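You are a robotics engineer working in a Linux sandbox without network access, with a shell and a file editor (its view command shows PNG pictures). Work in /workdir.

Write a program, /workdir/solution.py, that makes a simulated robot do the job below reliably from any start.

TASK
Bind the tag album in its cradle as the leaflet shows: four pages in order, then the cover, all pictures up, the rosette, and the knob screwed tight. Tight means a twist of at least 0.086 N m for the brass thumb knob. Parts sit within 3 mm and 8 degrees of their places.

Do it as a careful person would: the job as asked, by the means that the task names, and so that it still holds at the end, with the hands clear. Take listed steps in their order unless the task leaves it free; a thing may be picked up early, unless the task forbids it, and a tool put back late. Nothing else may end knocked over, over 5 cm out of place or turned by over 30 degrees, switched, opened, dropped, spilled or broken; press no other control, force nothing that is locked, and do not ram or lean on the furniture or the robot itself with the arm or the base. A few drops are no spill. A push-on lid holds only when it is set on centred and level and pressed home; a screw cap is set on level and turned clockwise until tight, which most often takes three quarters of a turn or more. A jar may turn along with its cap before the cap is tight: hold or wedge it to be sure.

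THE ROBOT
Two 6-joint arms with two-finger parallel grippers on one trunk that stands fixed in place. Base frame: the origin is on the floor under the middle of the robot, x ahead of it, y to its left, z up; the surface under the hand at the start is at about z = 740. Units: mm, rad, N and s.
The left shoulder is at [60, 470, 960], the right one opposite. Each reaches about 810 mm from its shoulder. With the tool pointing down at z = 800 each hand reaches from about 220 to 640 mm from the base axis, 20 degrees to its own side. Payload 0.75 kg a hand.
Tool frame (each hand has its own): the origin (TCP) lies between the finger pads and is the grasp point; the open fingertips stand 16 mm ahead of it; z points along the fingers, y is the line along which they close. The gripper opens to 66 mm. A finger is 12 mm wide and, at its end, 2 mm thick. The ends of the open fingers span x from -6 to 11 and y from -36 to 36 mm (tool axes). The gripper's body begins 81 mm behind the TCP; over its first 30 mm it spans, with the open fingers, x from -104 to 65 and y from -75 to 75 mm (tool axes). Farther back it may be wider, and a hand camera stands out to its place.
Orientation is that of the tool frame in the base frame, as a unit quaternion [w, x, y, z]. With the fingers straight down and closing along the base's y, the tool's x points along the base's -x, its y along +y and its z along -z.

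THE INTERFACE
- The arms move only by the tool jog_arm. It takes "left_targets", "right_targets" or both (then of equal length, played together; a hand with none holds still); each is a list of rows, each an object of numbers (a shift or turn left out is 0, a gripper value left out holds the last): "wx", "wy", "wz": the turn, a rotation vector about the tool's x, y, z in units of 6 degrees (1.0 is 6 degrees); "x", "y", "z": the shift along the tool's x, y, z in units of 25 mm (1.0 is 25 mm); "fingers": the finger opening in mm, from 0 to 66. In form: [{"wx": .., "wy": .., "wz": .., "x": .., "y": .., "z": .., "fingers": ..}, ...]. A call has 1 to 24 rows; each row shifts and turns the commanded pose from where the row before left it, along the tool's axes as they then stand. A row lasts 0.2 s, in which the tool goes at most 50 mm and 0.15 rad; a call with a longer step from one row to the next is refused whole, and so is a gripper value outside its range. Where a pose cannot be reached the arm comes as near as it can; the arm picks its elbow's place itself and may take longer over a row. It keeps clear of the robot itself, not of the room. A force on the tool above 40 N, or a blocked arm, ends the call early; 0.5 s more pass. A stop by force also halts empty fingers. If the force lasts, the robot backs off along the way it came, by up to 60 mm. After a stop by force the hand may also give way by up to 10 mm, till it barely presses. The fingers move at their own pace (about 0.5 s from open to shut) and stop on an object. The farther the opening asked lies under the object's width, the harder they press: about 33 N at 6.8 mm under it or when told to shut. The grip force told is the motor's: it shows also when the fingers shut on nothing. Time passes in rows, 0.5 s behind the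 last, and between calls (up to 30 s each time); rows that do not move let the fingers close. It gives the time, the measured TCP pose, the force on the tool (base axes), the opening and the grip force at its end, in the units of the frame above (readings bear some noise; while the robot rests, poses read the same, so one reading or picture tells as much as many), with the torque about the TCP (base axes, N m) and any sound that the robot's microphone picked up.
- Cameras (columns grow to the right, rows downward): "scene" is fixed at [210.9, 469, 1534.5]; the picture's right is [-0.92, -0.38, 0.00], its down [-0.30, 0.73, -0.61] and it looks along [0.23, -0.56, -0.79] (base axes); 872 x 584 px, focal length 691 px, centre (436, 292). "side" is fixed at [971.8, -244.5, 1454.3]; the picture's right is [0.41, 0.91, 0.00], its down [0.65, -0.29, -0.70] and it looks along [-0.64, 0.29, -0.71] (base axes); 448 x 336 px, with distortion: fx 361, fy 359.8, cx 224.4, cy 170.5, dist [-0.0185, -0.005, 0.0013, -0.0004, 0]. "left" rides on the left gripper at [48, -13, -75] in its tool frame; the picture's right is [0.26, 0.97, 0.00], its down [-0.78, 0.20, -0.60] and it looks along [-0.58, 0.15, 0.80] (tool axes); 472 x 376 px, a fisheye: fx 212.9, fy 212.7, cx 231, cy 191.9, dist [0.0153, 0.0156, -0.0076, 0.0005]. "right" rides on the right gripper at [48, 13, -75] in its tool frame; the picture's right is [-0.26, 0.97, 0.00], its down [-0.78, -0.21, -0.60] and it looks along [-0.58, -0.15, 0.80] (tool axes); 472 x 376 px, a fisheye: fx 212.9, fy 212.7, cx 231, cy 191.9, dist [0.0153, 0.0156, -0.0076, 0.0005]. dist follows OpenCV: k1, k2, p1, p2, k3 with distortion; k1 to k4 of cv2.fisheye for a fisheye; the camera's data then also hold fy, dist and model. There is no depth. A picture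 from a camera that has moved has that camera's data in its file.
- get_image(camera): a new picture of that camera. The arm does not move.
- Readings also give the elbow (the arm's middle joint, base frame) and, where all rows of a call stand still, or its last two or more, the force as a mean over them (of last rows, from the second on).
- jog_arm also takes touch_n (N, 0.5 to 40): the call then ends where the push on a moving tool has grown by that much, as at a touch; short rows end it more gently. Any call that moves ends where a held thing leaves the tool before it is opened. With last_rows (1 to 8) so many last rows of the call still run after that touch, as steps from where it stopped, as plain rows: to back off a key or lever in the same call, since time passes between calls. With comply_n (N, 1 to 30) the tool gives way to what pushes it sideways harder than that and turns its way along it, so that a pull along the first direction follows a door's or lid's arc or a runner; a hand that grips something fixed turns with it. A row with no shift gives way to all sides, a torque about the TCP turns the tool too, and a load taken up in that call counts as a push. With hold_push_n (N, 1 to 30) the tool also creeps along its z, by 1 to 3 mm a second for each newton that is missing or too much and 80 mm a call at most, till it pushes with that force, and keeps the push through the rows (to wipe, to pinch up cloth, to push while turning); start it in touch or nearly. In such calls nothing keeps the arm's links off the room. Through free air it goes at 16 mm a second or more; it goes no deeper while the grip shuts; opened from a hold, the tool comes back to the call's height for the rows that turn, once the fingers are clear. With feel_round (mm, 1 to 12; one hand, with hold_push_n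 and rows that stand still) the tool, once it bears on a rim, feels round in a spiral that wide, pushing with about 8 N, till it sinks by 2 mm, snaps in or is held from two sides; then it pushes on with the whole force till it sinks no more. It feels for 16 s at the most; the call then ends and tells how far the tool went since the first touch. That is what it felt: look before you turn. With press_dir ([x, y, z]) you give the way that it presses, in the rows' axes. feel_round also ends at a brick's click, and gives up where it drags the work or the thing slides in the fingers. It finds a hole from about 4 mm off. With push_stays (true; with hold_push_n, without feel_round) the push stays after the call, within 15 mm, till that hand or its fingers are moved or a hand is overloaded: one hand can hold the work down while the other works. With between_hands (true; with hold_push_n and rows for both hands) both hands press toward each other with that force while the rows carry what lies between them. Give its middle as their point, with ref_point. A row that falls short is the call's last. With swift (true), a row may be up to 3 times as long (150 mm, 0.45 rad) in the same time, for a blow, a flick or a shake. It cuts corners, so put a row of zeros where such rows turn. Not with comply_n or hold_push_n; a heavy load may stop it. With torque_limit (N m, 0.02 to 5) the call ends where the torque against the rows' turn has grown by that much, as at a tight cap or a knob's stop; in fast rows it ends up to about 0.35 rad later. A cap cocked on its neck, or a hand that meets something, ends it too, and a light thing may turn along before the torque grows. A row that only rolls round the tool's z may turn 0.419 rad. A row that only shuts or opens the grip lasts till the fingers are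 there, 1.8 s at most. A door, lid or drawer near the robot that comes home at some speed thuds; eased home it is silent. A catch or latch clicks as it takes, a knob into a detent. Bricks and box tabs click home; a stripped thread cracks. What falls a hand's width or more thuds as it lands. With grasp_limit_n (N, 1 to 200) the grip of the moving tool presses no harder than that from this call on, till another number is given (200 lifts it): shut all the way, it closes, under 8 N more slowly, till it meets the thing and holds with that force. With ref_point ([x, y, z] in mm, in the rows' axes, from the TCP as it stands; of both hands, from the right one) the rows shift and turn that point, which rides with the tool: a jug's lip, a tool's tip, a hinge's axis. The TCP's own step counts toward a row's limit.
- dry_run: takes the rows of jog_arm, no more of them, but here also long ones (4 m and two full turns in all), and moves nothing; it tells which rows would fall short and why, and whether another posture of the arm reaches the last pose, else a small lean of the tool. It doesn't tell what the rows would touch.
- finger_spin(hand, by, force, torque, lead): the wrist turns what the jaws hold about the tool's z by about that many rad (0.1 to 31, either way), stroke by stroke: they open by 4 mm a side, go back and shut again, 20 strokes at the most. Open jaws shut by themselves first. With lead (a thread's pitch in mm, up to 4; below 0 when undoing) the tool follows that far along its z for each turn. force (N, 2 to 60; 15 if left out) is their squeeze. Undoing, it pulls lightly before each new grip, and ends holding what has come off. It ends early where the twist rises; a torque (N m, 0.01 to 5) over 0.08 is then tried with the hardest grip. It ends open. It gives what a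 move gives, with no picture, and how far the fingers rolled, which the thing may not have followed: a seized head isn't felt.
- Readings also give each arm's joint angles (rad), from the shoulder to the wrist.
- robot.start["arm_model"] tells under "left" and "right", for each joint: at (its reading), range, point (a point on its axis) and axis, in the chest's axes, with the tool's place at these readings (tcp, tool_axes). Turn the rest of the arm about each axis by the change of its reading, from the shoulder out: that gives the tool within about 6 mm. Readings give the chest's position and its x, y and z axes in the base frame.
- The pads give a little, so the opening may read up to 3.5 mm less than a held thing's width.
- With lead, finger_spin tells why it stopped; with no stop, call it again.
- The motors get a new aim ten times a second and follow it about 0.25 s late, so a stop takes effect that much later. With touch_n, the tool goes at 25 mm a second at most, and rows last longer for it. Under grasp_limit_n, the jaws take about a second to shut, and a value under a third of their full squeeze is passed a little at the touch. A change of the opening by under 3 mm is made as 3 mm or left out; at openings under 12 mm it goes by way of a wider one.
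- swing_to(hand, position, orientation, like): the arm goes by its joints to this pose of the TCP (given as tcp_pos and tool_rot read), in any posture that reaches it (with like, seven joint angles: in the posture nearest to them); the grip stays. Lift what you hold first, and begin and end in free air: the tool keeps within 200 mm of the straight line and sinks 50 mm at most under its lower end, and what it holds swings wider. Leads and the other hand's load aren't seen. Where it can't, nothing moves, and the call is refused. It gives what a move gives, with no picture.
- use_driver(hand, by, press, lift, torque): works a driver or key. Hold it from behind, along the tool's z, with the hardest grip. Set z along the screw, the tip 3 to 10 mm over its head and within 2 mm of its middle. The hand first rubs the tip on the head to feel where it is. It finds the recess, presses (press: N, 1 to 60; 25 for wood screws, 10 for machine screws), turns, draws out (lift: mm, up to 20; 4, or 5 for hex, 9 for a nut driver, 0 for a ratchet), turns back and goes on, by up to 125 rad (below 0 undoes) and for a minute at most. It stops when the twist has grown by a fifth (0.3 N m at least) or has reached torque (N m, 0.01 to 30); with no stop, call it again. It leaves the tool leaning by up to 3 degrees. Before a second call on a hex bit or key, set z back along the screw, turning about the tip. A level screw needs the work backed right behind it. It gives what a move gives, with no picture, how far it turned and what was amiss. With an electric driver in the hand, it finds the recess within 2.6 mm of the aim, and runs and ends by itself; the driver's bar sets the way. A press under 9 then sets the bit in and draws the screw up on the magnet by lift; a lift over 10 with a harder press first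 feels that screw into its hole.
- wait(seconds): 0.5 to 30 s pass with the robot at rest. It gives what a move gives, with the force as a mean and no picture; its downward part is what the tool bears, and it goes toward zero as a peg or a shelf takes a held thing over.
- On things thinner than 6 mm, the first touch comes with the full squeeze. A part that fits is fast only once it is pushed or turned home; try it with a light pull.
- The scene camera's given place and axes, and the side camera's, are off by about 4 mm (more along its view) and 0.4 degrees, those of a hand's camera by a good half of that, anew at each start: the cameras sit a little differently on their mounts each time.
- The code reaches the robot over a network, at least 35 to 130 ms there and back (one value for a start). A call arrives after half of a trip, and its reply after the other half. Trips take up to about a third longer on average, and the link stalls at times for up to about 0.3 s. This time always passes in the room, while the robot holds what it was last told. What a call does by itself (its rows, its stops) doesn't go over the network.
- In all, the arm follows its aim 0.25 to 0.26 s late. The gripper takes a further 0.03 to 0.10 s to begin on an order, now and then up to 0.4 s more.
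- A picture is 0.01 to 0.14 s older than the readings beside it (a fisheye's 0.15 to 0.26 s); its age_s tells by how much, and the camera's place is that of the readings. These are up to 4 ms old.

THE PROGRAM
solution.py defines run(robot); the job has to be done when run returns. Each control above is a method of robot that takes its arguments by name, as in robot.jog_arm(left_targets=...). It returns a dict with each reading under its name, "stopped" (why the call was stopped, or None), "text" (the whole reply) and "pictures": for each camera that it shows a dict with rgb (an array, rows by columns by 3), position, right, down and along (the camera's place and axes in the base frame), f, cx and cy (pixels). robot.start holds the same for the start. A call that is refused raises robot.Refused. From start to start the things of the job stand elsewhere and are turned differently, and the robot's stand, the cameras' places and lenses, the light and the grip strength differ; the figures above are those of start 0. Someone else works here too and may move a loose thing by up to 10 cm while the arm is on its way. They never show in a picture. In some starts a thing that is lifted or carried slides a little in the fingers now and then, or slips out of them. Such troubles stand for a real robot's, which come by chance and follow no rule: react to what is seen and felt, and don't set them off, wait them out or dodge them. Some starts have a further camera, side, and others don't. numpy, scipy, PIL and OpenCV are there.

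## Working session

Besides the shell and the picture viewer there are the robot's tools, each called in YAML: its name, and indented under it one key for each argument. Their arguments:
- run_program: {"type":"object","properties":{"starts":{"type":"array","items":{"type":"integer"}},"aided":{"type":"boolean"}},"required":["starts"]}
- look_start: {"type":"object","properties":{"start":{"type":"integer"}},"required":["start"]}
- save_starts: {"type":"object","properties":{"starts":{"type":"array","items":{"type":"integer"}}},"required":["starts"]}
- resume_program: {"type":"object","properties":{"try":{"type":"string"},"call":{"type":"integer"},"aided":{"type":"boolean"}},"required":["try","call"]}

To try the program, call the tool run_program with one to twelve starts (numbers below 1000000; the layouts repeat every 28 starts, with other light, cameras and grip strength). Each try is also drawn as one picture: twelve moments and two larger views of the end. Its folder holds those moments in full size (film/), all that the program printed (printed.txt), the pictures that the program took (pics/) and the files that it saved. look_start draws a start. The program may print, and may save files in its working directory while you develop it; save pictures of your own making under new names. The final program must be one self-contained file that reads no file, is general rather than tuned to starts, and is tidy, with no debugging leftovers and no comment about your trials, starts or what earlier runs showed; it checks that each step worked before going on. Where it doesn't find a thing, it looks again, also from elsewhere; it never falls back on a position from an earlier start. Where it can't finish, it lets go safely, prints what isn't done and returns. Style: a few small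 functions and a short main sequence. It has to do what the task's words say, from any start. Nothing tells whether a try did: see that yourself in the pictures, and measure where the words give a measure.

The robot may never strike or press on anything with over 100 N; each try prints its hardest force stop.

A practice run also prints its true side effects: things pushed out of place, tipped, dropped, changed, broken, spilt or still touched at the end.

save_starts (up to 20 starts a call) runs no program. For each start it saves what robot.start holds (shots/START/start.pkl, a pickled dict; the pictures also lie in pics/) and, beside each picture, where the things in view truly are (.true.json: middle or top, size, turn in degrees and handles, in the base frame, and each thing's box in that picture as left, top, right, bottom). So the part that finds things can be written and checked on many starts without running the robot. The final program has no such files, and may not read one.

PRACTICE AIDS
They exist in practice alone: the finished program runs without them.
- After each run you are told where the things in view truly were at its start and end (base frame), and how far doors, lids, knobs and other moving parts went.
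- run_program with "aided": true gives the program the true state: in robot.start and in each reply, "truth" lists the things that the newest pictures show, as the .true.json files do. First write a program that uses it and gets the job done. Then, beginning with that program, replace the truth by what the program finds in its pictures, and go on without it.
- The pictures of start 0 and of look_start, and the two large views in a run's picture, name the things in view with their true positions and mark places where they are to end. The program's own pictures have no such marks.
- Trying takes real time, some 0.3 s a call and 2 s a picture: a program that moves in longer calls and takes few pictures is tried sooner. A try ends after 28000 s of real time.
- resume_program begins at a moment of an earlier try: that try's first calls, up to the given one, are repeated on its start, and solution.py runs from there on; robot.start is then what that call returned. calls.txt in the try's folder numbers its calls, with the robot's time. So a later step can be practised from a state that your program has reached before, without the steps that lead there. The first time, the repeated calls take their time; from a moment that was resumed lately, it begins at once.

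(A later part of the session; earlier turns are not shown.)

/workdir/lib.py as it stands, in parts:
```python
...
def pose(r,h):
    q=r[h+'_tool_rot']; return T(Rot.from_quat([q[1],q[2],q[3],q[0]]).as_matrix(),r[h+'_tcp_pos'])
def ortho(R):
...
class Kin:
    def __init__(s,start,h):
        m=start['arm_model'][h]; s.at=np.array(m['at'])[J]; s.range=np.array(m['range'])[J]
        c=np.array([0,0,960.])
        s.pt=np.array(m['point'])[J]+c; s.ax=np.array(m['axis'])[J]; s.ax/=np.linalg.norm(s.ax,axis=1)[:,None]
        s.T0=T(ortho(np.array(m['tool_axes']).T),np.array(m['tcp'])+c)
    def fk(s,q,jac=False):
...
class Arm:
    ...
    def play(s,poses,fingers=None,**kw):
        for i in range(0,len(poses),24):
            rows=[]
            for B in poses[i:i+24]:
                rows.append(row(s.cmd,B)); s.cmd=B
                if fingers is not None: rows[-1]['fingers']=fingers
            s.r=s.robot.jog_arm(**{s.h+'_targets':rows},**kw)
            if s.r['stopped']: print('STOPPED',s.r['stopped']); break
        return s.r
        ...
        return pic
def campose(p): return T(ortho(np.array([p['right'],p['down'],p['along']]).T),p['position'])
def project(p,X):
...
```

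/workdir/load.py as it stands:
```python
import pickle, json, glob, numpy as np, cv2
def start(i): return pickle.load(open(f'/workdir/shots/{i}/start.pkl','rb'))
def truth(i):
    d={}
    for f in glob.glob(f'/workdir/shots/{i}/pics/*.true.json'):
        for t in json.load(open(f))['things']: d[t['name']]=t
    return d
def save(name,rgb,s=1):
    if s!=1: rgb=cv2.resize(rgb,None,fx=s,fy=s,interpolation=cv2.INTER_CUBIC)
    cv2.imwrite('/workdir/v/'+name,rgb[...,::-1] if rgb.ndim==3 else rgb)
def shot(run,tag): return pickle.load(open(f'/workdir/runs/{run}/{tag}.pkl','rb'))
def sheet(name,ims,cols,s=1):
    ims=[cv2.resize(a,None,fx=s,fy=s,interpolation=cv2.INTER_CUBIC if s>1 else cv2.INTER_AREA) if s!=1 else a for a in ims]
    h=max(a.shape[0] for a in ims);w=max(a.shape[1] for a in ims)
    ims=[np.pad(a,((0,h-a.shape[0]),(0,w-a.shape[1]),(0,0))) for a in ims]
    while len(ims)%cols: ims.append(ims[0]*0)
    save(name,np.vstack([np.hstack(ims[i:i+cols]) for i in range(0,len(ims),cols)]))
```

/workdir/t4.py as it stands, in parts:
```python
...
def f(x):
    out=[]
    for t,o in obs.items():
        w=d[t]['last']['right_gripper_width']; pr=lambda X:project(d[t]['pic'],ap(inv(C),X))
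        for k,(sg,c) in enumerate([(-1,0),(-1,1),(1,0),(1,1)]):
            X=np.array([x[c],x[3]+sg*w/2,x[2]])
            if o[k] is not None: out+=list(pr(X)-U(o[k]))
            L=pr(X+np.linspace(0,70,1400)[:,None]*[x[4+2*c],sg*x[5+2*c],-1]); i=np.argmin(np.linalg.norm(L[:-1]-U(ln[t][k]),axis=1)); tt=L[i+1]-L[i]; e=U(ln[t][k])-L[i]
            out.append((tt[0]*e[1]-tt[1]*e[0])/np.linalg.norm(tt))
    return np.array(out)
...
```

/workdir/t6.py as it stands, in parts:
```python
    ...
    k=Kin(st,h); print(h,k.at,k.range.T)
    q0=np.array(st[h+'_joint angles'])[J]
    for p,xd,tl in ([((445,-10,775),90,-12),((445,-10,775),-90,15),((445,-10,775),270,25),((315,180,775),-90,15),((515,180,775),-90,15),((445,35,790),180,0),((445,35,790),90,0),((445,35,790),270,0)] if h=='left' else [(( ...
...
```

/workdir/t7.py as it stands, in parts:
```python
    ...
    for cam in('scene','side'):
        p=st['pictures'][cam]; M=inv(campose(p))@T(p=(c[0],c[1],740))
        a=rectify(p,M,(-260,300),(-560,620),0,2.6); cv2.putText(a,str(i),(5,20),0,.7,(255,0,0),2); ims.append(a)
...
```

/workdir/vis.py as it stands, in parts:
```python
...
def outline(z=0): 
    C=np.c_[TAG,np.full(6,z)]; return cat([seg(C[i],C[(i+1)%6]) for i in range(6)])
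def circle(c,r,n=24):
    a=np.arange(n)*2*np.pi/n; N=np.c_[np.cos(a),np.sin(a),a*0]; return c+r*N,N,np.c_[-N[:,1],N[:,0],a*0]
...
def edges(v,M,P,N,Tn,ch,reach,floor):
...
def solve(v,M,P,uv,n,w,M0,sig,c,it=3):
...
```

```bash
cd /workdir; cat > core.py <<'E'
import cv2
import numpy as np
from numpy.linalg import inv, norm
from scipy.ndimage import map_coordinates
from scipy.optimize import least_squares
from scipy.spatial.transform import Rotation

# The kit, in mm. The board's frame lies on the mat under the middle of the cradle, y towards the post.
MAT_Z = 748.0
TAG = np.array([(27, -57.5), (27, 45.5), (15, 57.5), (-15, 57.5), (-27, 45.5), (-27, -57.5)])
HOLE = np.array([0, 44.5, 0])
BACK_TOP, POST_TOP = 15.0, 41.0

JOINTS = [0, 1, 3, 4, 5, 6]
FRICTION = np.array([2.3, 16, 5, 3, 4.5, 3]) / 1000


class Trouble(Exception):
    """A step did not work out."""


# ---------------------------------------------------------------- geometry

def rot(vector):
    return cv2.Rodrigues(np.asarray(vector, float))[0]


def rotvec(matrix):
    return Rotation.from_matrix(matrix).as_rotvec()


def frame(shift=(0, 0, 0), turn=(0, 0, 0)):
    """A pose from a shift and a rotation vector or matrix."""
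    pose = np.eye(4)
    pose[:3, :3] = rot(turn) if np.ndim(turn) == 1 else Rotation.from_matrix(turn).as_matrix()
    pose[:3, 3] = shift
    return pose


def apply(pose, points):
    return np.asarray(points, float) @ pose[:3, :3].T + pose[:3, 3]


def gap(start, end):
    """Shift and turn from one pose to another, in the outer frame."""
    return np.r_[end[:3, 3] - start[:3, 3], rotvec(end[:3, :3] @ start[:3, :3].T)]


def raised(pose, height):
    return frame((0, 0, height)) @ pose


def hand_at(point, heading, tilt=0, at=(0, 0, 0)):
    """Fingers down, the camera's side towards heading and lifted by tilt (degrees), tool point at on point."""
    turn = rot((0, 0, np.radians(heading))) @ rot((np.pi, 0, 0)) @ rot((0, np.radians(tilt), 0))
    return frame(point, turn) @ frame(-np.asarray(at, float))


def line(start, end, step):
    move = gap(start, end)
    count = int(max(norm(move[:3]) / step, norm(move[3:]) / 0.11)) + 1
    return [frame(start[:3, 3] + move[:3] * k, rot(move[3:] * k) @ start[:3, :3])
            for k in np.arange(1, count + 1) / count]


# ---------------------------------------------------------------- pictures

class View:
    """A picture, its colour channels, and the camera's pose in the base frame."""

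    def __init__(self, picture, pose=None):
        self.lens, self.rgb = picture, picture["rgb"].astype(np.float32)
        self.pose = camera_pose(picture) if pose is None else pose
        red, green, blue = cv2.split(cv2.GaussianBlur(self.rgb, (0, 0), 0.6))
        total = red + green + blue + 30
        self.purple = 4 * (red + blue - 2 * green) / total
        self.warm = 3 * (red - blue) / total
        self.bright = total / 400

    def pixels(self, pose, points):
        """Where points, given in the frame pose, lie in the picture."""
        x, y, z = np.moveaxis(apply(inv(self.pose) @ pose, points), -1, 0)
        lens, k = self.lens, self.lens.get("dist")
        if lens.get("model") == "fisheye":
            radius = np.hypot(x, y) + 1e-9
            angle = np.arctan2(radius, z)
            scale = angle * np.polyval([*k[::-1], 1], angle ** 2) / radius
            u, v = x * scale, y * scale
        else:
            u, v = x / z, y / z
            if k is not None:
                square = np.minimum(u * u + v * v, 1.5)
                scale = np.polyval([k[4], k[1], k[0], 1], square) + 2 * k[2] * v + 2 * k[3] * u
                u, v = u * scale + k[3] * square, v * scale + k[2] * square
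        return np.stack([lens["f"] * u + lens["cx"], lens.get("fy", lens["f"]) * v + lens["cy"]], -1)

    def flatten(self, images, pose, box, size):
        """Images as seen square onto the xy plane of pose, over box (x0, x1, y0, y1), size mm a pixel."""
        x, y = np.meshgrid(np.arange(*box[:2], size), np.arange(*box[2:], size))
        grid = self.pixels(pose, np.stack([x, y, 0 * x], -1)).astype(np.float32)
        return [cv2.remap(image, grid, None, cv2.INTER_LINEAR) for image in images]

    def eye(self, pose):
        return apply(inv(pose), self.pose[:3, 3])


def camera_pose(picture):
    return frame(picture["position"], np.array([picture["right"], picture["down"], picture["along"]]).T)


def contour(corners, step=3.0):
    """Points along a polyline and the way it runs at each."""
    points, ways = [], []
    for a, b in zip(np.array(corners[:-1], float), np.array(corners[1:], float)):
        count = max(2, int(norm(b - a) / step))
        points += [a + (b - a) * (k + 0.5) / count for k in range(count)]
        ways += [(b - a) / norm(b - a)] * count
    return np.array(points), np.array(ways)


def find_edges(view, channel, pose, outline, reach, floor):
    """For an outline that runs anticlockwise round a patch high in channel: points, their edge pixels, normals."""
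    points, ways = outline
    at = view.pixels(pose, points)
    along = view.pixels(pose, points + 0.1 * ways) - at
    along /= norm(along, axis=1, keepdims=True)
    out = along[:, ::-1] * (-1, 1)
    steps = np.arange(-reach - 1.5, reach + 1.6, 0.5)
    probes = at[:, None] + steps[:, None] * out[:, None]
    profile = np.mean([map_coordinates(channel, (probes + k * along[:, None]).T[::-1], order=1, mode="nearest").T
                       for k in (-1, 0, 1)], 0)
    fall, steps = profile[:, :-4] - profile[:, 4:], steps[2:-2]
    peaks = (fall[:, 1:-1] >= fall[:, :-2]) & (fall[:, 1:-1] >= fall[:, 2:]) & (fall[:, 1:-1] > floor)
    best = np.argmax(peaks * (fall * np.exp(-0.5 * (steps / reach) ** 2))[:, 1:-1], 1) + 1
    a, b, c = (fall[np.arange(len(best)), best + k] for k in (-1, 0, 1))
    offset = steps[best] + 0.25 * (a - c) / np.minimum(a - 2 * b + c, -1e-9)
    good = peaks.any(1) & (at > 3).all(1) & (at < np.array(channel.shape[::-1]) - 4).all(1)
    return points[good], (at + offset[:, None] * out)[good], out[good]


def solve_pose(view, pose, points, seen, normals, prior, spread, slack):
    """The pose near prior that puts points on the pixels seen, as measured along normals; and the misses."""
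    def misses(trial):
        return ((view.pixels(trial, points) - seen) * normals).sum(1)

    sigma = np.repeat(spread, 3) if len(spread) == 2 else np.array(spread)
    for _ in range(3):
        miss, off = misses(pose), inv(prior) @ pose
        slope = np.stack([(misses(pose @ frame(d[:3], d[3:])) - miss) / 1e-4 for d in np.eye(6) * 1e-4], 1)
        weighted = slope.T / (1 + (miss / slack) ** 2) ** 2
        step = np.linalg.solve(weighted @ slope + np.diag(sigma ** -2.0),
                               -weighted @ miss - np.r_[off[:3, 3], rotvec(off[:3, :3])] / sigma ** 2)
        pose = pose @ frame(step[:3], step[3:])
    return pose, misses(pose)


def fit_outline(view, channel, prior, outline, spread=(10, 0.1), reach=10, floor=0.05):
    """Fits an outline to the picture's edges. Gives its pose and the share of it that lies on an edge."""
    pose = prior
    for width in np.geomspace(reach, 2, 6):
        pose, miss = solve_pose(view, pose, *find_edges(view, channel, pose, outline, width, floor),
                                prior, spread, width / 2)
    return pose, (abs(miss) < 0.8).sum() / len(outline[0])


def tag_outline(height=0.0):
    return contour([(*corner, height) for corner in [*TAG, TAG[0]]])


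def match_tag(view, channel, pose, reach, turn):
    """Shifts pose by up to reach and turns it by up to turn degrees in its plane, onto a tag-shaped patch."""
    image, = view.flatten([channel], pose, (-75 - reach, 75 + reach) * 2, 1)
    found = []
    for angle in np.radians(np.arange(-turn, turn + 1, 3)):
        inner = np.zeros((150, 150), np.float32)
        cv2.fillPoly(inner, [np.int32((TAG @ rot((0, 0, angle))[:2, :2].T + 75) * 16)], 1, shift=4)
        outer = cv2.dilate(inner, np.ones((13, 13))) - inner
        scores = cv2.matchTemplate(image, inner / inner.sum() - outer / outer.sum(), cv2.TM_CCORR)
        _, score, _, (x, y) = cv2.minMaxLoc(scores)
        found.append((score, x - reach, y - reach, angle))
    _, x, y, angle = max(found)
    return pose @ frame((x, y, 0), (0, 0, angle))


def finger_outline(opening):
    """The fingertips' edges in the tool frame, clockwise as the hand's camera sees them."""
    parts = []
    for side in (1, -1):
        front, back = np.array([(8.1, side * opening / 2, 16), (-1.3, side * opening / 2, 16)])
        corners = [front + (4.6, side * 10.1, -22), front, back, back + (-7.3, side * 2.2, -22)]
        parts.append(contour(corners[::side], 1.2))
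    return [np.vstack(part) for part in zip(*parts)]


class Grain:
    """The grain of the mat round the cradle, by which a hand's camera finds the board."""
    BOX, SIZE, TILE = (-170, 110, -190, 190), 0.6, 36

    def __init__(self, view, board):
        grey, warm, purple = view.flatten([view.rgb.mean(2), view.warm, view.purple], board, self.BOX, self.SIZE)
        warm, purple = (cv2.GaussianBlur(image, (0, 0), 1.5) for image in (warm, purple))
        mat = (warm < -0.08) & (purple < 0.06) & (grey > 25)
        if mat.sum() > 1000:
            mat &= (warm < np.median(warm[mat]) + 0.13) & (abs(purple - np.median(purple[mat])) < 0.1)
        self.mat = cv2.erode(np.float32(mat), np.ones((9, 9)))
        fine, broad = (cv2.GaussianBlur(grey * self.mat, (0, 0), blur)
                       / (cv2.GaussianBlur(self.mat, (0, 0), blur) + 1e-6) for blur in (1, 3.5))
        self.image = np.clip((fine - broad) / (broad + 10), -0.1, 0.1) * self.mat

    def match(self, view, board, reach):
        """Points of the mat and the pixels where view shows them."""
        other, size = Grain(view, board), self.TILE
        shared = cv2.blur(self.mat * other.mat, (size, size))[size // 2:, size // 2:]
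        rows = []
        for y in range(reach, self.image.shape[0] - size - reach, 24):
            for x in range(reach, self.image.shape[1] - size - reach, 24):
                if shared[y, x] < 0.7:
                    continue
                scores = cv2.matchTemplate(self.image[y - reach:y + size + reach, x - reach:x + size + reach],
                                           other.image[y:y + size, x:x + size], cv2.TM_CCOEFF_NORMED)
                _, score, _, (i, j) = cv2.minMaxLoc(scores)
                if score > 0.45 and 0 < min(i, j) and max(i, j) < 2 * reach:
                    a, b, c = np.array([scores[j, i - 1:i + 2], scores[j - 1:j + 2, i]]).T
                    shift = np.array([i, j]) - reach + 0.5 * (a - c) / np.minimum(a - 2 * b + c, -1e-9)
                    rows.append([(x, y), shift + (x, y)])
        if len(rows) < 10:
            raise Trouble("the mat's grain is not in view")
        places = (np.array(rows) + (size - 1) / 2) * self.SIZE + self.BOX[::2]
        places = np.pad(places, ((0, 0), (0, 0), (0, 1)))
        return places[:, 1], view.pixels(board, places[:, 0])

    def locate(self, view, guess):
        """The board's pose as view shows it."""
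        board = guess
        for reach, slacks in ((28, (20, 8, 3, 1)), (4, (1, 0.5))):
            points, seen = self.match(view, board, reach)
            normals = np.repeat(np.eye(2), len(points), 0)
            for slack in slacks:
                board, miss = solve_pose(view, board, np.tile(points, (2, 1)), np.tile(seen, (2, 1)), normals,
                                         guess, (20, 0.2), slack)
        if np.median(abs(miss)) > 0.5:
            raise Trouble("the mat's grain does not match")
        return board


def level_board(view, board, other_view, other_board):
    """Refines the board's pose in view: its tilt from the grain's parallax, the rest from the back cover."""
    for _ in range(2):
        grain = Grain(view, board)
        other_board = grain.locate(other_view, other_board)
        points, seen = grain.match(other_view, other_board, 4)
        rim, rim_seen, normals = find_edges(view, view.purple, board, tag_outline(BACK_TOP), 3, 0.04)

        def misses(x):
            change = frame(x[:3], x[3:6] / 100)
            eye, rays = view.eye(board @ change), apply(inv(change), points)
            ground = eye + (rays - eye) * (eye[2] / (eye[2] - rays[:, 2:]))
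            parallax = other_view.pixels(other_board @ frame(x[6:9], x[9:] / 100), ground) - seen
            return np.r_[3 * parallax.ravel(), ((view.pixels(board @ change, rim) - rim_seen) * normals).sum(1)]

        x = least_squares(misses, np.zeros(12), loss="cauchy", f_scale=0.5).x
        board, other_board = board @ frame(x[:3], x[3:6] / 100), other_board @ frame(x[6:9], x[9:] / 100)
    return board


# ---------------------------------------------------------------- arms

class Arm:
    """One arm. Its poses are those of the links: the motors' readings plus offsets that its camera has shown."""

    def __init__(self, robot, side):
        self.robot, self.side = robot, side
        model, chest = robot.start["arm_model"][side], np.array(robot.start["chest position"])
        self.zero, self.limits, points, axes = (np.array(model[key], float)[JOINTS]
                                                for key in ("at", "range", "point", "axis"))
        self.points, self.axes = points + chest, axes / norm(axes, axis=1, keepdims=True)
        self.tool = frame(model["tcp"] + chest, np.array(model["tool_axes"]).T)
        self.offset, self.droop, self.way = np.zeros((3, 6))
        self.read(robot.start)
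        self.command = self.forward(self.motors)[0]
        self.mount = inv(self.command) @ camera_pose(robot.start["pictures"][side])

    def forward(self, joints):
        """The tool's pose and the Jacobian."""
        pose, points, axes = np.eye(4), [], []
        for point, axis, angle in zip(self.points, self.axes, joints - self.zero):
            points.append(apply(pose, point))
            axes.append(pose[:3, :3] @ axis)
            turn = rot(axis * angle)
            pose = pose @ np.block([[turn, (point - turn @ point)[:, None]], [np.eye(4)[3]]])
        pose = pose @ self.tool
        return pose, np.vstack([np.cross(axes, pose[:3, 3] - np.array(points)).T, np.array(axes).T])

    def inverse(self, goal, joints):
        weight = np.repeat([1, 200], 3)
        for _ in range(40):
            pose, slope = self.forward(joints)
            miss, slope = gap(pose, goal) * weight, slope * weight[:, None]
            if norm(miss) < 0.01:
                return joints
            step = np.linalg.solve(slope.T @ slope + 4 * np.eye(6), slope.T @ miss)
            joints = np.clip(joints + step * min(1, 0.3 / abs(step).max()), *(self.limits.T + self.offset))
        raise Trouble(f"the {self.side} arm cannot reach there")

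    def read(self, reply):
        """Takes in a reply; the joint and pose readings are merged, as both are noisy."""
        self.reply = reply
        self.opening = reply[self.side + "_gripper_width"]
        joints = np.array(reply[self.side + "_joint angles"])[JOINTS]
        turn = Rotation.from_quat(np.roll(reply[self.side + "_tool_rot"], -1)).as_rotvec()
        pose, slope = self.forward(joints)
        weight = 1 / np.repeat([0.12, 0.001], 3)
        slope, miss = slope * weight[:, None], gap(pose, frame(reply[self.side + "_tcp_pos"], turn)) * weight
        self.motors = joints + np.linalg.solve(slope.T @ slope + np.eye(6) / 0.0006 ** 2, slope.T @ miss)

    @property
    def pose(self):
        return self.forward(self.motors + self.offset)[0]

    def jog(self, poses, fingers=None, **options):
        """Sends commanded poses as rows."""
        rows = []
        for pose in poses:
            for part in line(self.command, pose, 48) if norm(gap(self.command, pose)[:3]) > 48 or norm(gap(self.command, pose)[3:]) > 0.145 else [pose]:
                step, self.command = inv(self.command) @ part, part
                values = np.r_[step[:3, 3] / 25, np.degrees(rotvec(step[:3, :3])) / 6]
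                rows.append(dict(zip(("x", "y", "z", "wx", "wy", "wz"), values.tolist())))
        if fingers is not None:
            rows[0]["fingers"] = float(fingers)
        for first in range(0, len(rows), 24):
            self.read(self.robot.jog_arm(**{self.side + "_targets": rows[first:first + 24]}, **options))
            if self.reply["stopped"]:
                self.command = self.forward(self.motors)[0]
                raise Trouble(self.reply["stopped"])

    def move(self, *goals, step=30, fingers=None, **options):
        """Moves along straight lines, aiming each joint beyond its goal by its friction and droop."""
        pose, joints, aims = self.pose, self.motors + self.offset, []
        begin = joints
        for goal in goals:
            for pose in line(pose, goal, step):
                before, joints = joints, self.inverse(pose, joints)
                self.way = np.where(abs(joints - before) > 0.0005, np.sign(joints - before), self.way)
                aims.append(joints - self.offset + self.droop + self.way * FRICTION)
        self.jog([self.forward(aim)[0] for aim in aims + aims[-1:]], fingers, **options)
        trust = 0.9 if norm(joints - begin) > 0.1 else 0.6
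        self.droop += trust * (joints - self.offset - self.motors)

    def settle(self, goal, tolerance=1.0, tries=5):
        for _ in range(tries):
            self.move(goal, step=8)
            if norm(gap(self.pose, goal)[:3]) < tolerance:
                return

    def grip(self, opening, **options):
        self.jog([self.command] * 4, opening, **options)

    def look(self):
        self.jog([self.command])
        picture = self.robot.get_image(camera=self.side)["pictures"][self.side]
        return View(picture, self.pose @ self.mount)

    def learn_mount(self, view):
        """Corrects where the camera sits on the hand, by where it sees the fingertips."""
        tool, share = fit_outline(view, -view.bright, self.pose, finger_outline(self.opening), (3, 0.001), 14)
        self.mount = inv(tool) @ view.pose
        return share

    def learn_offsets(self, seen, true):
        """Corrects the joints' offsets so that a thing seen at one pose comes to lie at its true pose."""
        self.offset = self.inverse(true @ inv(seen) @ self.pose, self.motors + self.offset) - self.motors
E
cat > t9.py <<'E'
from core import *
from load import *
np.set_printoptions(precision=2,suppress=True,linewidth=200)
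class R: pass
for h in('left','right'):
    out=[];ms=[]
    for i in range(20):
        r=R(); r.start=start(i); a=Arm(r,h); m0=a.mount.copy(); v=View(r.start['pictures'][h]); sh=a.learn_mount(v); out.append(np.r_[a.mount[:3,3]-m0[:3,3],sh]); ms.append(gap(np.eye(4),m0)*[1,1,1,1e3,1e3,1e3])
    print(np.array(out).T); print(np.mean(ms,0),np.std(ms,0))
print(r.start['pictures']['left'].keys(), r.start['pictures']['scene'].keys())
print(r.start['arm_model']['left'])
E
python3 t9.py
```

```text
[[ 0.46  2.83 -1.99  0.17  1.65 -1.75 -0.69 -0.82 -0.57  2.46 -0.49  0.19 -1.38  4.38  2.05  2.44  1.09 -1.22  0.5  -1.36]
 [-1.08 -3.22 -0.41  0.89  4.14  1.1   2.22 -0.84  1.85 -0.31 -2.63  2.8  -1.07  1.1   0.53 -0.25  1.18 -0.62 -0.81 -0.08]
 [ 1.29 -4.39  1.19 -2.23 -4.1  -2.75  5.04 -0.8  -1.12 -6.   -3.08 -1.85 -1.29 -0.46 -2.94 -2.56 -3.46 -2.14 -2.86 -1.82]
 [ 0.83  0.87  0.82  0.84  0.9   0.95  0.82  0.99  0.86  0.96  0.89  0.87  0.89  0.88  0.84  0.88  0.88  0.88  0.9   0.87]]
[  47.69  -12.64  -76.07 -543.76 -418.73 1264.12] [0.16 0.13 0.2  0.77 1.14 0.96]
[[-4.9  -3.71 -1.03 -0.54  0.45  1.41 -3.53  2.83  1.14 -0.42 -1.3  -5.24  0.7  -0.58  1.67  2.01  1.11 -0.71  1.2   0.37]
 [ 0.48  1.56  1.87  1.76  1.27  1.28 -0.57  1.14  0.49 -3.15  1.36  0.71  0.06 -0.28  0.52 -0.69  0.96 -2.22  3.08 -1.89]
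 [-1.69 -0.06  2.59 -1.34 -1.16 -2.24  0.26 -1.54 -1.36  0.9  -1.6  -2.51 -1.22  1.56 -1.66 -4.32  0.67  1.36  0.06 -1.41]
 [ 0.89  0.86  0.87  0.9   0.87  0.87  0.87  0.88  0.89  0.89  0.91  0.84  0.87  0.85  0.87  0.92  0.89  0.85  0.83  0.89]]
[  48.03   12.62  -75.32 -448.24 -582.6  1759.17] [0.74 0.72 0.21 0.81 1.25 1.13]
dict_keys(['position', 'right', 'down', 'along', 'f', 'cx', 'cy', 'fy', 'dist', 'model', 'age_s', 'rgb']) dict_keys(['position', 'right', 'down', 'along', 'f', 'cx', 'cy', 'age_s', 'rgb'])
{'at': [1.05505, 0.30805, 0.0, 1.06797, 0.00122, 1.77849, 1.054], 'range': [[-3.05433, 3.05433], [-1.81514, 1.22173], [0.0, 0.0], [0.03491, 3.10669], [-3.05433, 3.05433], [-1.8326, 2.19911], [-3.05433, 3.05433]], 'point': [[60.0, 470.0, -48.0], [60.0, 470.0, 0.0], [60.0, 470.0, 0.0], [132.8, 341.5, 267.8], [229.6, 170.8, 306.5], [278.0, 85.5, 325.9], [277.2, 86.6, 221.2]], 'axis': [[0.0, 0.0, -1.0], [0.8699, 0.4932, 0.0], [0.0, 0.0, 0.0], [0.8699, 0.4932, 0.0], [-0.4838, 0.8535, -0.1936], [0.8701, 0.4929, -0.0013], [0.0075, -0.0106, 0.9999]], 'slides': [False, False, False, False, False, False, False], 'tcp': [276.6, 87.6, 126.2], 'tool_axes': [[-1.0, 0.0005, 0.0067], [0.0006, 0.9999, 0.0106], [-0.0067, 0.0106, -0.9999]]}
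```

```bash
cd /workdir; cat > dev.py <<'E'
import core, pickle, numpy as np, cv2
from core import *
np.set_printoptions(precision=1,suppress=True,linewidth=200)
LOG=None; N=[0]; LAST=[None]
def log(*a):
    global LOG
    if LOG is None: LOG=open('log.txt','w')
    print(*[f'{x:.2f}' if isinstance(x,(float,np.floating)) else x for x in a],file=LOG,flush=True)
def six(p,ref=None):
    g=gap(np.eye(4),p if ref is None else inv(ref)@p); return np.r_[g[:3],np.degrees(g[3:])]
_look=Arm.look
def look(s):
    v=_look(s); N[0]+=1; v.n=N[0]; LAST[0]=v
    pickle.dump(dict(pic=v.lens,pose=v.pose,tool=s.pose,opening=s.opening,side=s.side),open(f'v{v.n:03d}.pkl','wb')); return v
Arm.look=look
def mark(v,*items):
    im=cv2.resize(v.lens['rgb'],None,fx=3,fy=3,interpolation=cv2.INTER_CUBIC)
    for pose,pts,col in items:
        for p in v.pixels(pose,np.atleast_2d(pts)): cv2.circle(im,tuple(np.int32((p+.5)*3*4)),5,col,-1,shift=2)
    cv2.putText(im,str(v.n),(330,100),0,1.5,(255,255,0),3)
    cv2.imwrite(f'm{v.n:03d}.jpg',im[...,::-1])
def ring(c,r,n=12): a=np.arange(n)*2*np.pi/n; return np.array(c)+r*np.c_[np.cos(a),np.sin(a),a*0]
def post(): return np.vstack([ring((0,44.5,41),1.2,6),ring((31.5,-40,36),2.5,8),ring((-31.5,-40,36),2.5,8)])
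E
cat > ms.py <<'E'
import sys,glob,cv2,numpy as np
from load import sheet
run=sys.argv[1]; ns=eval(sys.argv[2]); box=eval(sys.argv[3]) if len(sys.argv)>3 else (300,50,1100,1050); s=float(sys.argv[4]) if len(sys.argv)>4 else .5; cols=int(sys.argv[5]) if len(sys.argv)>5 else 4
ims=[]
for n in ns:
    a=cv2.imread(f'runs/{run}/m{n:03d}.jpg')
    if a is None:
        import pickle
        a=cv2.resize(pickle.load(open(f'runs/{run}/v{n:03d}.pkl','rb'))['pic']['rgb'][...,::-1],None,fx=3,fy=3,interpolation=cv2.INTER_CUBIC)
    a=np.ascontiguousarray(a[box[1]:box[3],box[0]:box[2],::-1]); cv2.putText(a,str(n),(10,int(25/s)),0,.8/s,(255,0,255),int(2/s)); ims.append(a)
sheet('a.png',ims,min(cols,len(ims)),s)
E
cat > solution.py <<'E'
import sys; sys.path.insert(0,'/workdir')
from dev import *
RED,GRN=(255,0,0),(0,255,0)
PINCH=(3,0,11)
def calibrate(arm,board):
    h=90 if arm.side=='right' else -90
    arm.move(board@hand_at((-35,0,100),h,20))
    a=arm.look()
    seen=match_tag(a,a.purple,raised(board,BACK_TOP),35,9)@frame((0,0,-BACK_TOP))
    seen,share=fit_outline(a,a.purple,seen,tag_outline(BACK_TOP),(10,.1),14,.04)
    mark(a,(seen,tag_outline(BACK_TOP)[0],RED),(seen,post(),GRN)); log('A',six(seen,board),share)
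    arm.learn_offsets(seen,board)
    arm.move(board@hand_at((0,0,65),h,20))
    b=arm.look()
    s2,share=fit_outline(b,b.purple,board,tag_outline(BACK_TOP),(10,.05),14,.04)
    s3=level_board(b,s2,a,seen)
    mark(b,(s3,tag_outline(BACK_TOP)[0],RED),(s3,post(),GRN)); log('B',six(s2,board),share,'level',six(s3,s2))
    arm.grain=Grain(b,s3); arm.learn_offsets(s3,board); arm.board=board; log('offs',arm.offset*1000)
def pick(arm,guess,ch,force):
    h=90 if arm.side=='right' else -90
    grasp=hand_at((0,0,-1),h,20,PINCH)
    arm.move(raised(guess@grasp,65),raised(guess@grasp,30),fingers=66)
    v=arm.look(); c=getattr(v,ch)
    tag=match_tag(v,c,guess,15,9); tag,share=fit_outline(v,c,tag,tag_outline(),(10,.03)); log('hover',six(tag,guess),share); mark(v,(tag,tag_outline()[0],RED))
    arm.move(raised(tag@grasp,8),step=10); log(' at8',six(arm.pose,raised(tag@grasp,8)))
    v=arm.look(); t2,share=fit_outline(v,getattr(v,ch),tag,tag_outline(),(5,.02),6); log('low',six(t2,tag),share); tag=t2; mark(v,(tag,tag_outline()[0],RED))
    arm.settle(tag@grasp,1.3); log(' at0',gap(tag@grasp,arm.pose)[:3])
    arm.grip(0,grasp_limit_n=force); arm.grip(0); log('grip',arm.opening,arm.reply[arm.side+'_grip_force'])
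    held=inv(arm.pose)@tag
    arm.move(raised(arm.pose,45),step=15)
    v=arm.look(); t2,share=fit_outline(v,getattr(v,ch),arm.pose@held,tag_outline(),(5,.1),10); log('held',six(t2,arm.pose@held),share,arm.opening); mark(v,(t2,tag_outline()[0],RED),(t2,ring(HOLE,3),GRN))
    return inv(arm.pose)@t2
def place(arm,held,ch,stack,thick):
    def check(tag):
        nonlocal held
        v=arm.look(); b=arm.grain.locate(v,arm.board); t,share=fit_outline(v,getattr(v,ch),arm.pose@held,tag_outline(),(3,.1),6)
        log(tag,v.n,'board',six(b,arm.board),'slid',six(t,arm.pose@held),share,'hole',apply(inv(b)@t,HOLE)-HOLE,'ang',six(t,b)[3:])
        mark(v,(t,tag_outline()[0],RED),(t,ring(HOLE,3),RED),(b,post(),GRN)); arm.board=b; held=inv(arm.pose)@t
    goal=lambda z:arm.board@frame((0,0,z+thick))@inv(held)
    err=lambda:apply(inv(arm.board)@arm.pose@held,HOLE)-HOLE-(0,0,thick)
    arm.move(goal(POST_TOP+18)); check('hi')
    arm.move(goal(POST_TOP+9),step=8); log('  ',err())
    arm.move(goal(POST_TOP+5),step=8); check('lo')
    for z in (3,1,-1,-3,-5,-7):
        arm.move(goal(POST_TOP+z),step=8); log('  ',z+POST_TOP,err())
    check('in')
    for z in np.linspace(POST_TOP-7,stack+7,4)[1:]:
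        arm.move(goal(z),step=4); log('  ',z,err())
    check('down')
    arm.grip(64)
    arm.move(raised(arm.pose,40),step=10)
    v=arm.look(); b=arm.grain.locate(v,arm.board); t,share=fit_outline(v,getattr(v,ch),raised(b,stack+thick),tag_outline(),(5,.1),10); arm.board=b
    log('END',v.n,six(t,raised(b,stack+thick)),share); mark(v,(t,tag_outline()[0],RED),(b,post(),GRN))
def run(robot):
    tr={t['name']:np.array(t['centre']) for t in robot.start['truth']}
    c=tr['album back cover']; board=frame((c[0],c[1],MAT_Z))
    L,R=Arm(robot,'left'),Arm(robot,'right')
    for a in(L,R): log('mount',a.learn_mount(View(robot.start['pictures'][a.side])))
    park={L:hand_at((330,300,900),-90,20),R:hand_at((330,-300,900),90,20)}
    R.move(park[R]); calibrate(L,board); L.move(raised(L.pose,30),park[L]); calibrate(R,board)
    stack=BACK_TOP
    for arm,xy,ch,th in((R,(-105,-190),'bright',2),(L,(70,190),'bright',2),(R,(30,-190),'bright',2),(L,(-130,190),'bright',2),(L,(-30,190),'purple',3)):
        log('=====',xy)
        held=pick(arm,arm.board@frame((*xy,10+th)),ch,12); place(arm,held,ch,stack,th); stack+=th
        arm.move(raised(arm.pose,20),park[arm])
E
```

```text
(no output)
```

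run_program:
  starts: [7,10]
  aided: true

```text
start 7: the program ran to its end; ended at 213 s after 205 calls; force stops 0; side effects: none; picture: runs/007_start7/film.png
truly, at the start (base frame, mm): pink tag page middle [339.0, -205.0, 759.0], turned -90.0 degrees; green tag page middle [514.0, 175.0, 759.0], turned -90.0 degrees; blue tag page middle [474.0, -205.0, 759.0], turned -90.0 degrees; yellow tag page middle [314.0, 175.0, 759.0], turned -90.0 degrees; album front cover middle [414.0, 175.0, 759.0], turned -90.0 degrees; rosette washer middle [344.0, -75.0, 759.0], turned -90.0 degrees; brass thumb knob middle [388.0, 68.0, 753.0], turned -96.0 degrees; album back cover middle [444.0, -15.0, 774.0], turned -90.0 degrees; album project board middle [414.0, -15.0, 762.0], turned -90.0 degrees
truly, at the end (base frame, mm): pink tag page middle [444.0, -15.0, 764.0], turned -90.0 degrees; green tag page middle [444.0, -15.0, 767.0], turned -90.0 degrees; blue tag page middle [444.0, -16.0, 769.0], turned -90.0 degrees; yellow tag page middle [444.0, -15.0, 772.0], turned -90.0 degrees; album front cover middle [444.0, -15.0, 776.0], turned -90.0 degrees; rosette washer middle [344.0, -75.0, 759.0], turned -90.0 degrees; brass thumb knob middle [388.0, 68.0, 753.0], turned -96.0 degrees; album back cover middle [444.0, -15.0, 774.0], turned -90.0 degrees; album project board middle [414.0, -15.0, 762.0], turned -90.0 degrees

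start 10: the program ran to its end; ended at 212 s after 203 calls; force stops 0; side effects: none; picture: runs/007_start10/film.png
truly, at the start (base frame, mm): pink tag page middle [339.0, -155.0, 759.0], turned -90.0 degrees; green tag page middle [514.0, 225.0, 759.0], turned -90.0 degrees; blue tag page middle [474.0, -155.0, 759.0], turned -90.0 degrees; yellow tag page middle [314.0, 225.0, 759.0], turned -90.0 degrees; album front cover middle [414.0, 225.0, 759.0], turned -90.0 degrees; rosette washer middle [344.0, -25.0, 759.0], turned -90.0 degrees; brass thumb knob middle [331.0, 20.0, 753.0], turned 150.0 degrees; album back cover middle [444.0, 35.0, 774.0], turned -90.0 degrees; album project board middle [414.0, 35.0, 762.0], turned -90.0 degrees
truly, at the end (base frame, mm): pink tag page middle [444.0, 35.0, 764.0], turned -91.0 degrees; green tag page middle [444.0, 36.0, 767.0], turned -90.0 degrees; blue tag page middle [444.0, 36.0, 769.0], turned -90.0 degrees; yellow tag page middle [444.0, 35.0, 772.0], turned -90.0 degrees; album front cover middle [444.0, 35.0, 774.0], turned -90.0 degrees; rosette washer middle [344.0, -25.0, 759.0], turned -90.0 degrees; brass thumb knob middle [331.0, 20.0, 753.0], turned 150.0 degrees; album project board middle [414.0, 35.0, 762.0], turned -90.0 degrees; album back cover middle [444.0, 35.0, 774.0], turned -90.0 degrees
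```

```bash
cd /workdir; head -56 runs/007_start7/log.txt; echo ...; tail -24 runs/007_start7/log.txt; python3 ms.py 007_start7 "[2,4,7,9,10,12,42,44]"
```

```text
mount 0.99
mount 0.88
A [ 1.   0.3 -0.  -1.9 -0.8 -0.7] 0.73
B [-0.6 -0.9 -0.  -0.2  1.7  0.3] 0.77 level [ 0.  -0.2 -0.3  1.4 -0.4 -0.1]
offs [  7.5   1.2  -4.6 -16.7   2.   20.2]
A [ -2.8 -11.2  -1.6  -0.1   4.4   0.8] 0.77
B [-1.   0.9 -4.4 -3.2  0.   0.1] 0.79 level [ 0.3  0.   0.1 -0.5 -2.   0.1]
offs [   7.7  -32.5   72.8   27.5 -105.8  -10.6]
===== (-105, -190)
hover [-4.4 -8.7 -1.4 -0.7 -0.3 -0.3] 1.00
 at8 [ 1.8 -1.  -0.4  0.2  0.2 -0.3]
low [-0.1 -0.6  1.1 -0.3  0.1  0. ] 1.00
 at0 [0.5 0.6 0.6]
grip 53.30 10.30
held [ 1.6  0.4  0.5 -0.1 -0.3 -0.3] 1.00 53.30
hi 8 board [-0.2  0.7  0.   0.1  0.   0.3] slid [-0.  -0.2 -0.   0.4 -0.5  0.1] 1.00 hole [ 2.5 -3.8 59.3] ang [-0.2 -0.5 -0.4]
   [ 0.6  1.6 50.8]
lo 9 board [-0.  -0.3  0.3 -0.1 -0.  -0.1] slid [ 0.   0.   0.  -0.1  0.2 -0. ] 1.00 hole [ 0.1  0.6 45. ] ang [-0.3  0.3 -0. ]
   44.00 [-0.3  1.3 42.2]
   42.00 [ 0.6  0.3 40.9]
   40.00 [ 0.7  1.  41.1]
   38.00 [ 0.1  0.7 39.9]
   36.00 [-0.3 -0.3 38.7]
   34.00 [ 0.3  0.3 32.9]
in 10 board [ 0.2 -0.2  0.2  0.  -0.1  0. ] slid [-0.  -0.1  0.1  1.3  0.1 -0. ] 0.95 hole [ 0.4  0.4 35.9] ang [ 1.1  0.4 -0. ]
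   30.00 [-0.9 -0.9 30.4]
   26.00 [-0.5 -0.6 26. ]
   22.00 [ 0.3 -0.5 21.8]
down 11 board [-0.1  0.1  0.1  0.   0.1  0. ] slid [ 0.  -0.  -0.1 -0.2  0.3 -0.1] 0.98 hole [ 0.6 -0.4 23.3] ang [-0.3  0.3 -0.1]
END 12 [ 0.1 -0.6 -0.3  0.2  0.3 -0.1] 0.96
===== (70, 190)
hover [ 0.3 -0.1  1.8  0.4 -0.1 -0.1] 1.00
 at8 [ 0.3  0.9  0.6 -0.3 -0.1 -0. ]
low [-0.2 -0.2 -0.3 -0.   0.1 -0. ] 1.00
 at0 [-0.  -1.1 -0.6]
grip 53.30 9.80
held [ 1.7 -0.3 -0.3 -0.3  0.2  0. ] 0.85 53.30
hi 16 board [-0.1  0.1  0.   0.   0.1  0. ] slid [-0.2  0.1 -0.1 -0.1 -0.4  0.1] 0.81 hole [ 3.5 -1.  66.3] ang [-0.5 -0.9  0. ]
   [ 1.5 -1.4 53.6]
lo 17 board [-0.1  0.1  0.   0.  -0.  -0. ] slid [ 0.1  0.   0.1  0.   0.1 -0.1] 0.76 hole [-0.6  0.9 47. ] ang [ 0.5  0.6 -0.1]
   44.00 [ 0.4 -0.5 43.4]
   42.00 [ 1.  -0.4 41.5]
   40.00 [-0.5 -0.2 40.8]
   38.00 [-0.  -0.5 37.5]
   36.00 [ 0.6 -0.4 35.6]
   34.00 [-0.7  0.6 34.9]
in 18 board [-0.   0.2 -0.   0.  -0.1  0. ] slid [ 0.   0.   0.  -0.1  0.1 -0. ] 0.80 hole [-0.5  0.6 36.8] ang [0.  0.3 0.2]
   30.67 [ 0.6  0.5 31. ]
   27.33 [ 0.3 -1.6 29.6]
   24.00 [-0.6  0.9 24.1]
down 19 board [ 0.   0.  -0.1 -0.1 -0.  -0.1] slid [-0.   0.   0.1  0.1 -0.3 -0. ] 0.86 hole [-0.6  0.9 26.2] ang [ 0.3  0.1 -0. ]
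END 20 [-0.2  0.4  1.4  0.  -0.2  0.2] 0.88
===== (30, -190)
hover [-3.3 -1.5  0.3 -0.6 -0.1 -0.3] 1.00
 at8 [ 2.5  3.9 -2.1 -0.8  0.5  0. ]
low [-0.3 -0.5  0.4 -0.1  0.1 -0.1] 1.00
...
down 35 board [ 0.1  0.  -0.6  0.  -0.   0.1] slid [ 0.2  0.8 -2.7  0.4  7.4 -0.1] 0.88 hole [ 1.7 -0.5 33.5] ang [-0.   7.3 -0.4]
END 36 [ 0.1  0.1  2.2  0.3  0.9 -0.5] 0.95
===== (-30, 190)
hover [ 0.7  0.2  1.2 -0.4  0.4 -0.3] 0.93
 at8 [-0.1  0.2  0.7 -0.  -0.4 -0.3]
low [-0.3  0.5 -0.4 -0.2 -0.3  0.3] 0.89
 at0 [ 0.3 -0.2 -1.2]
grip 53.30 10.60
held [-0.4 -0.6 -0.6  0.5 -0.5 -0.2] 0.87 53.30
hi 40 board [ 0.3 -0.2  0.4 -0.1 -0.  -0.1] slid [-0.2  0.2  0.  -0.5 -0.7  0.2] 0.81 hole [ 1.   0.7 63.3] ang [ 0.  -1.1  0.7]
   [ 0.5 -0.8 50.6]
lo 41 board [-0.2  0.2 -0.4  0.   0.   0. ] slid [ 0.3 -0.1  0.1  0.2  0.7 -0.3] 0.73 hole [ 2.  -1.4 50.4] ang [-0.3  0.5 -0.2]
   44.00 [ 0.7  1.6 40.7]
   42.00 [ 0.5  1.6 40.6]
   40.00 [-0.4 -1.8 40.7]
   38.00 [-0.1  0.  40.3]
   36.00 [-0.3  0.2 37. ]
   34.00 [ 0.5 -0.1 34.2]
in 42 board [ 0.1  0.2  0.1 -0.  -0.1 -0. ] slid [-0.   0.1  0.3 -0.2  0.2  0.1] 0.76 hole [ 0.2  0.1 37. ] ang [-0.1  0.1  0. ]
   32.67 [-0.5  0.4 32.2]
   31.33 [-0. -1. 32.]
   30.00 [-0.5  0.5 31.3]
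down 43 board [ 0.   0.1  0.2  0.  -0.  -0. ] slid [-0.  -0.1 -0.1  0.2 -0.1 -0.1] 0.79 hole [-0.5  0.4 34.2] ang [ 0.2  0.1 -0.1]
END 44 [-0.2  0.6  3.3  0.8  3.4  0. ] 0.65
```

View /workdir/v/a.png

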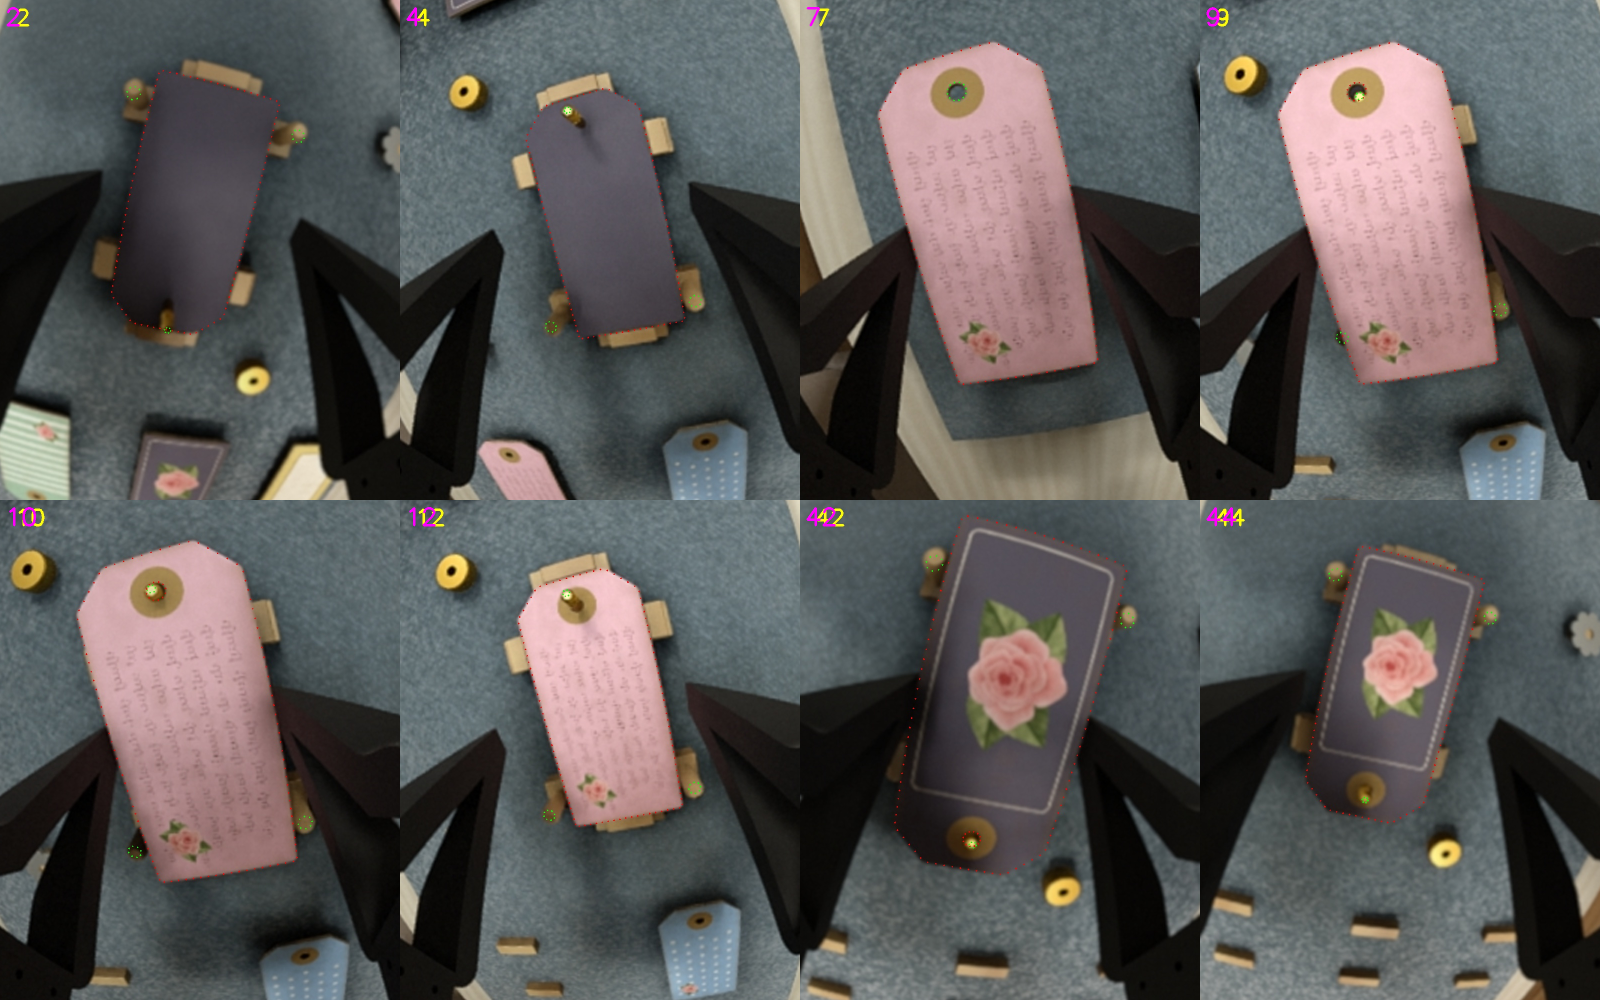

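```bash
cd /workdir; grep -E "^(in|down|END)" runs/007_start*/log.txt | sed 's/runs.007_start//; s/.log.txt//; s/board \[[^]]*\]//' | cut -c1-130 | awk 'NR>6'; python3 - <<'E'
import pickle,cv2,glob
from load import *
ims=[]
for n,box in((4,(170,190,290,260)),(4,(270,190,390,260)),(2,(130,30,250,100)),(44,(130,25,250,95)),(44,(220,30,340,100)),(35,(120,25,240,95))):
    a=pickle.load(open(f'runs/007_start7/v{n:03d}.pkl','rb'))['pic']['rgb']; ims.append(a[box[1]:box[3],box[0]:box[2]])
sheet('a.png',ims,3,4.4)
E
ls runs/007_start7/film
```

```text
10:in 26  slid [0.  0.1 0.  0.3 0.1 0. ] 1.00 hole [-1.4  0.2 36.6] ang [0.1 0.3 0.2]
10:down 27  slid [-0.   0.1 -0.   0.   0.2 -0.1] 0.96 hole [ 0.7  1.3 30.1] ang [ 0.4 -0.  -0. ]
10:END 28 [ 0.5  1.3  5.9  4.4 -0.1 -0.2] 0.96
10:in 34  slid [ 0.   0.1  0.1 -0.1 -0.1  0. ] 0.89 hole [-0.5  0.9 35.7] ang [ 0.   0.  -0.2]
10:down 35  slid [-0.   0.   0.   0.  -0.2 -0. ] 0.91 hole [ 0.5 -1.1 31. ] ang [-0.2 -0.5 -0.1]
10:END 36 [ 0.2 -1.   4.8  3.  -0.2 -0.2] 0.90
10:in 42  slid [ 0.   0.2  0.2 -0.3 -0.2 -0. ] 0.83 hole [ 0.4  0.3 35.7] ang [-0.2 -0.2 -0.1]
10:down 43  slid [ 0.   0.1 -0.2  0.   0.4 -0.2] 0.79 hole [ 0.6  0.4 31.9] ang [ 0.1  0.4 -0.2]
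10:END 44 [-0.1  0.9  1.1 -1.7  1.8  0.5] 0.84
7:in 10  slid [-0.  -0.1  0.1  1.3  0.1 -0. ] 0.95 hole [ 0.4  0.4 35.9] ang [ 1.1  0.4 -0. ]
7:down 11  slid [ 0.  -0.  -0.1 -0.2  0.3 -0.1] 0.98 hole [ 0.6 -0.4 23.3] ang [-0.3  0.3 -0.1]
7:END 12 [ 0.1 -0.6 -0.3  0.2  0.3 -0.1] 0.96
7:in 18  slid [ 0.   0.   0.  -0.1  0.1 -0. ] 0.80 hole [-0.5  0.6 36.8] ang [0.  0.3 0.2]
7:down 19  slid [-0.   0.   0.1  0.1 -0.3 -0. ] 0.86 hole [-0.6  0.9 26.2] ang [ 0.3  0.1 -0. ]
7:END 20 [-0.2  0.4  1.4  0.  -0.2  0.2] 0.88
7:in 26  slid [ 0.   0.2  0.2  1.1 -0.  -0. ] 0.99 hole [-0.6 -0.9 34.9] ang [ 0.8  0.4 -0.2]
7:down 27  slid [ 0.  -0.2 -0.2  0.1  0.5 -0.1] 0.94 hole [ 0.6  0.3 28.5] ang [ 0.1  0.4 -0.1]
7:END 28 [ 0.4  0.   0.9  0.1  0.4 -0.2] 0.92
7:in 34  slid [-0.5 -1.3  2.9  5.4 -7.2 -0.3] 0.63 hole [-1.  -0.6 40.3] ang [ 5.5 -7.  -0.3]
7:down 35  slid [ 0.2  0.8 -2.7  0.4  7.4 -0.1] 0.88 hole [ 1.7 -0.5 33.5] ang [-0.   7.3 -0.4]
7:END 36 [ 0.1  0.1  2.2  0.3  0.9 -0.5] 0.95
7:in 42  slid [-0.   0.1  0.3 -0.2  0.2  0.1] 0.76 hole [ 0.2  0.1 37. ] ang [-0.1  0.1  0. ]
7:down 43  slid [-0.  -0.1 -0.1  0.2 -0.1 -0.1] 0.79 hole [-0.5  0.4 34.2] ang [ 0.2  0.1 -0.1]
7:END 44 [-0.2  0.6  3.3  0.8  3.4  0. ] 0.65
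00_0s.png
01_20s.png
02_37s.png
03_48s.png
04_65s.png
05_82s.png
06_101s.png
07_120s.png
08_143s.png
09_160s.png
10_187s.png
11_213s.png
```

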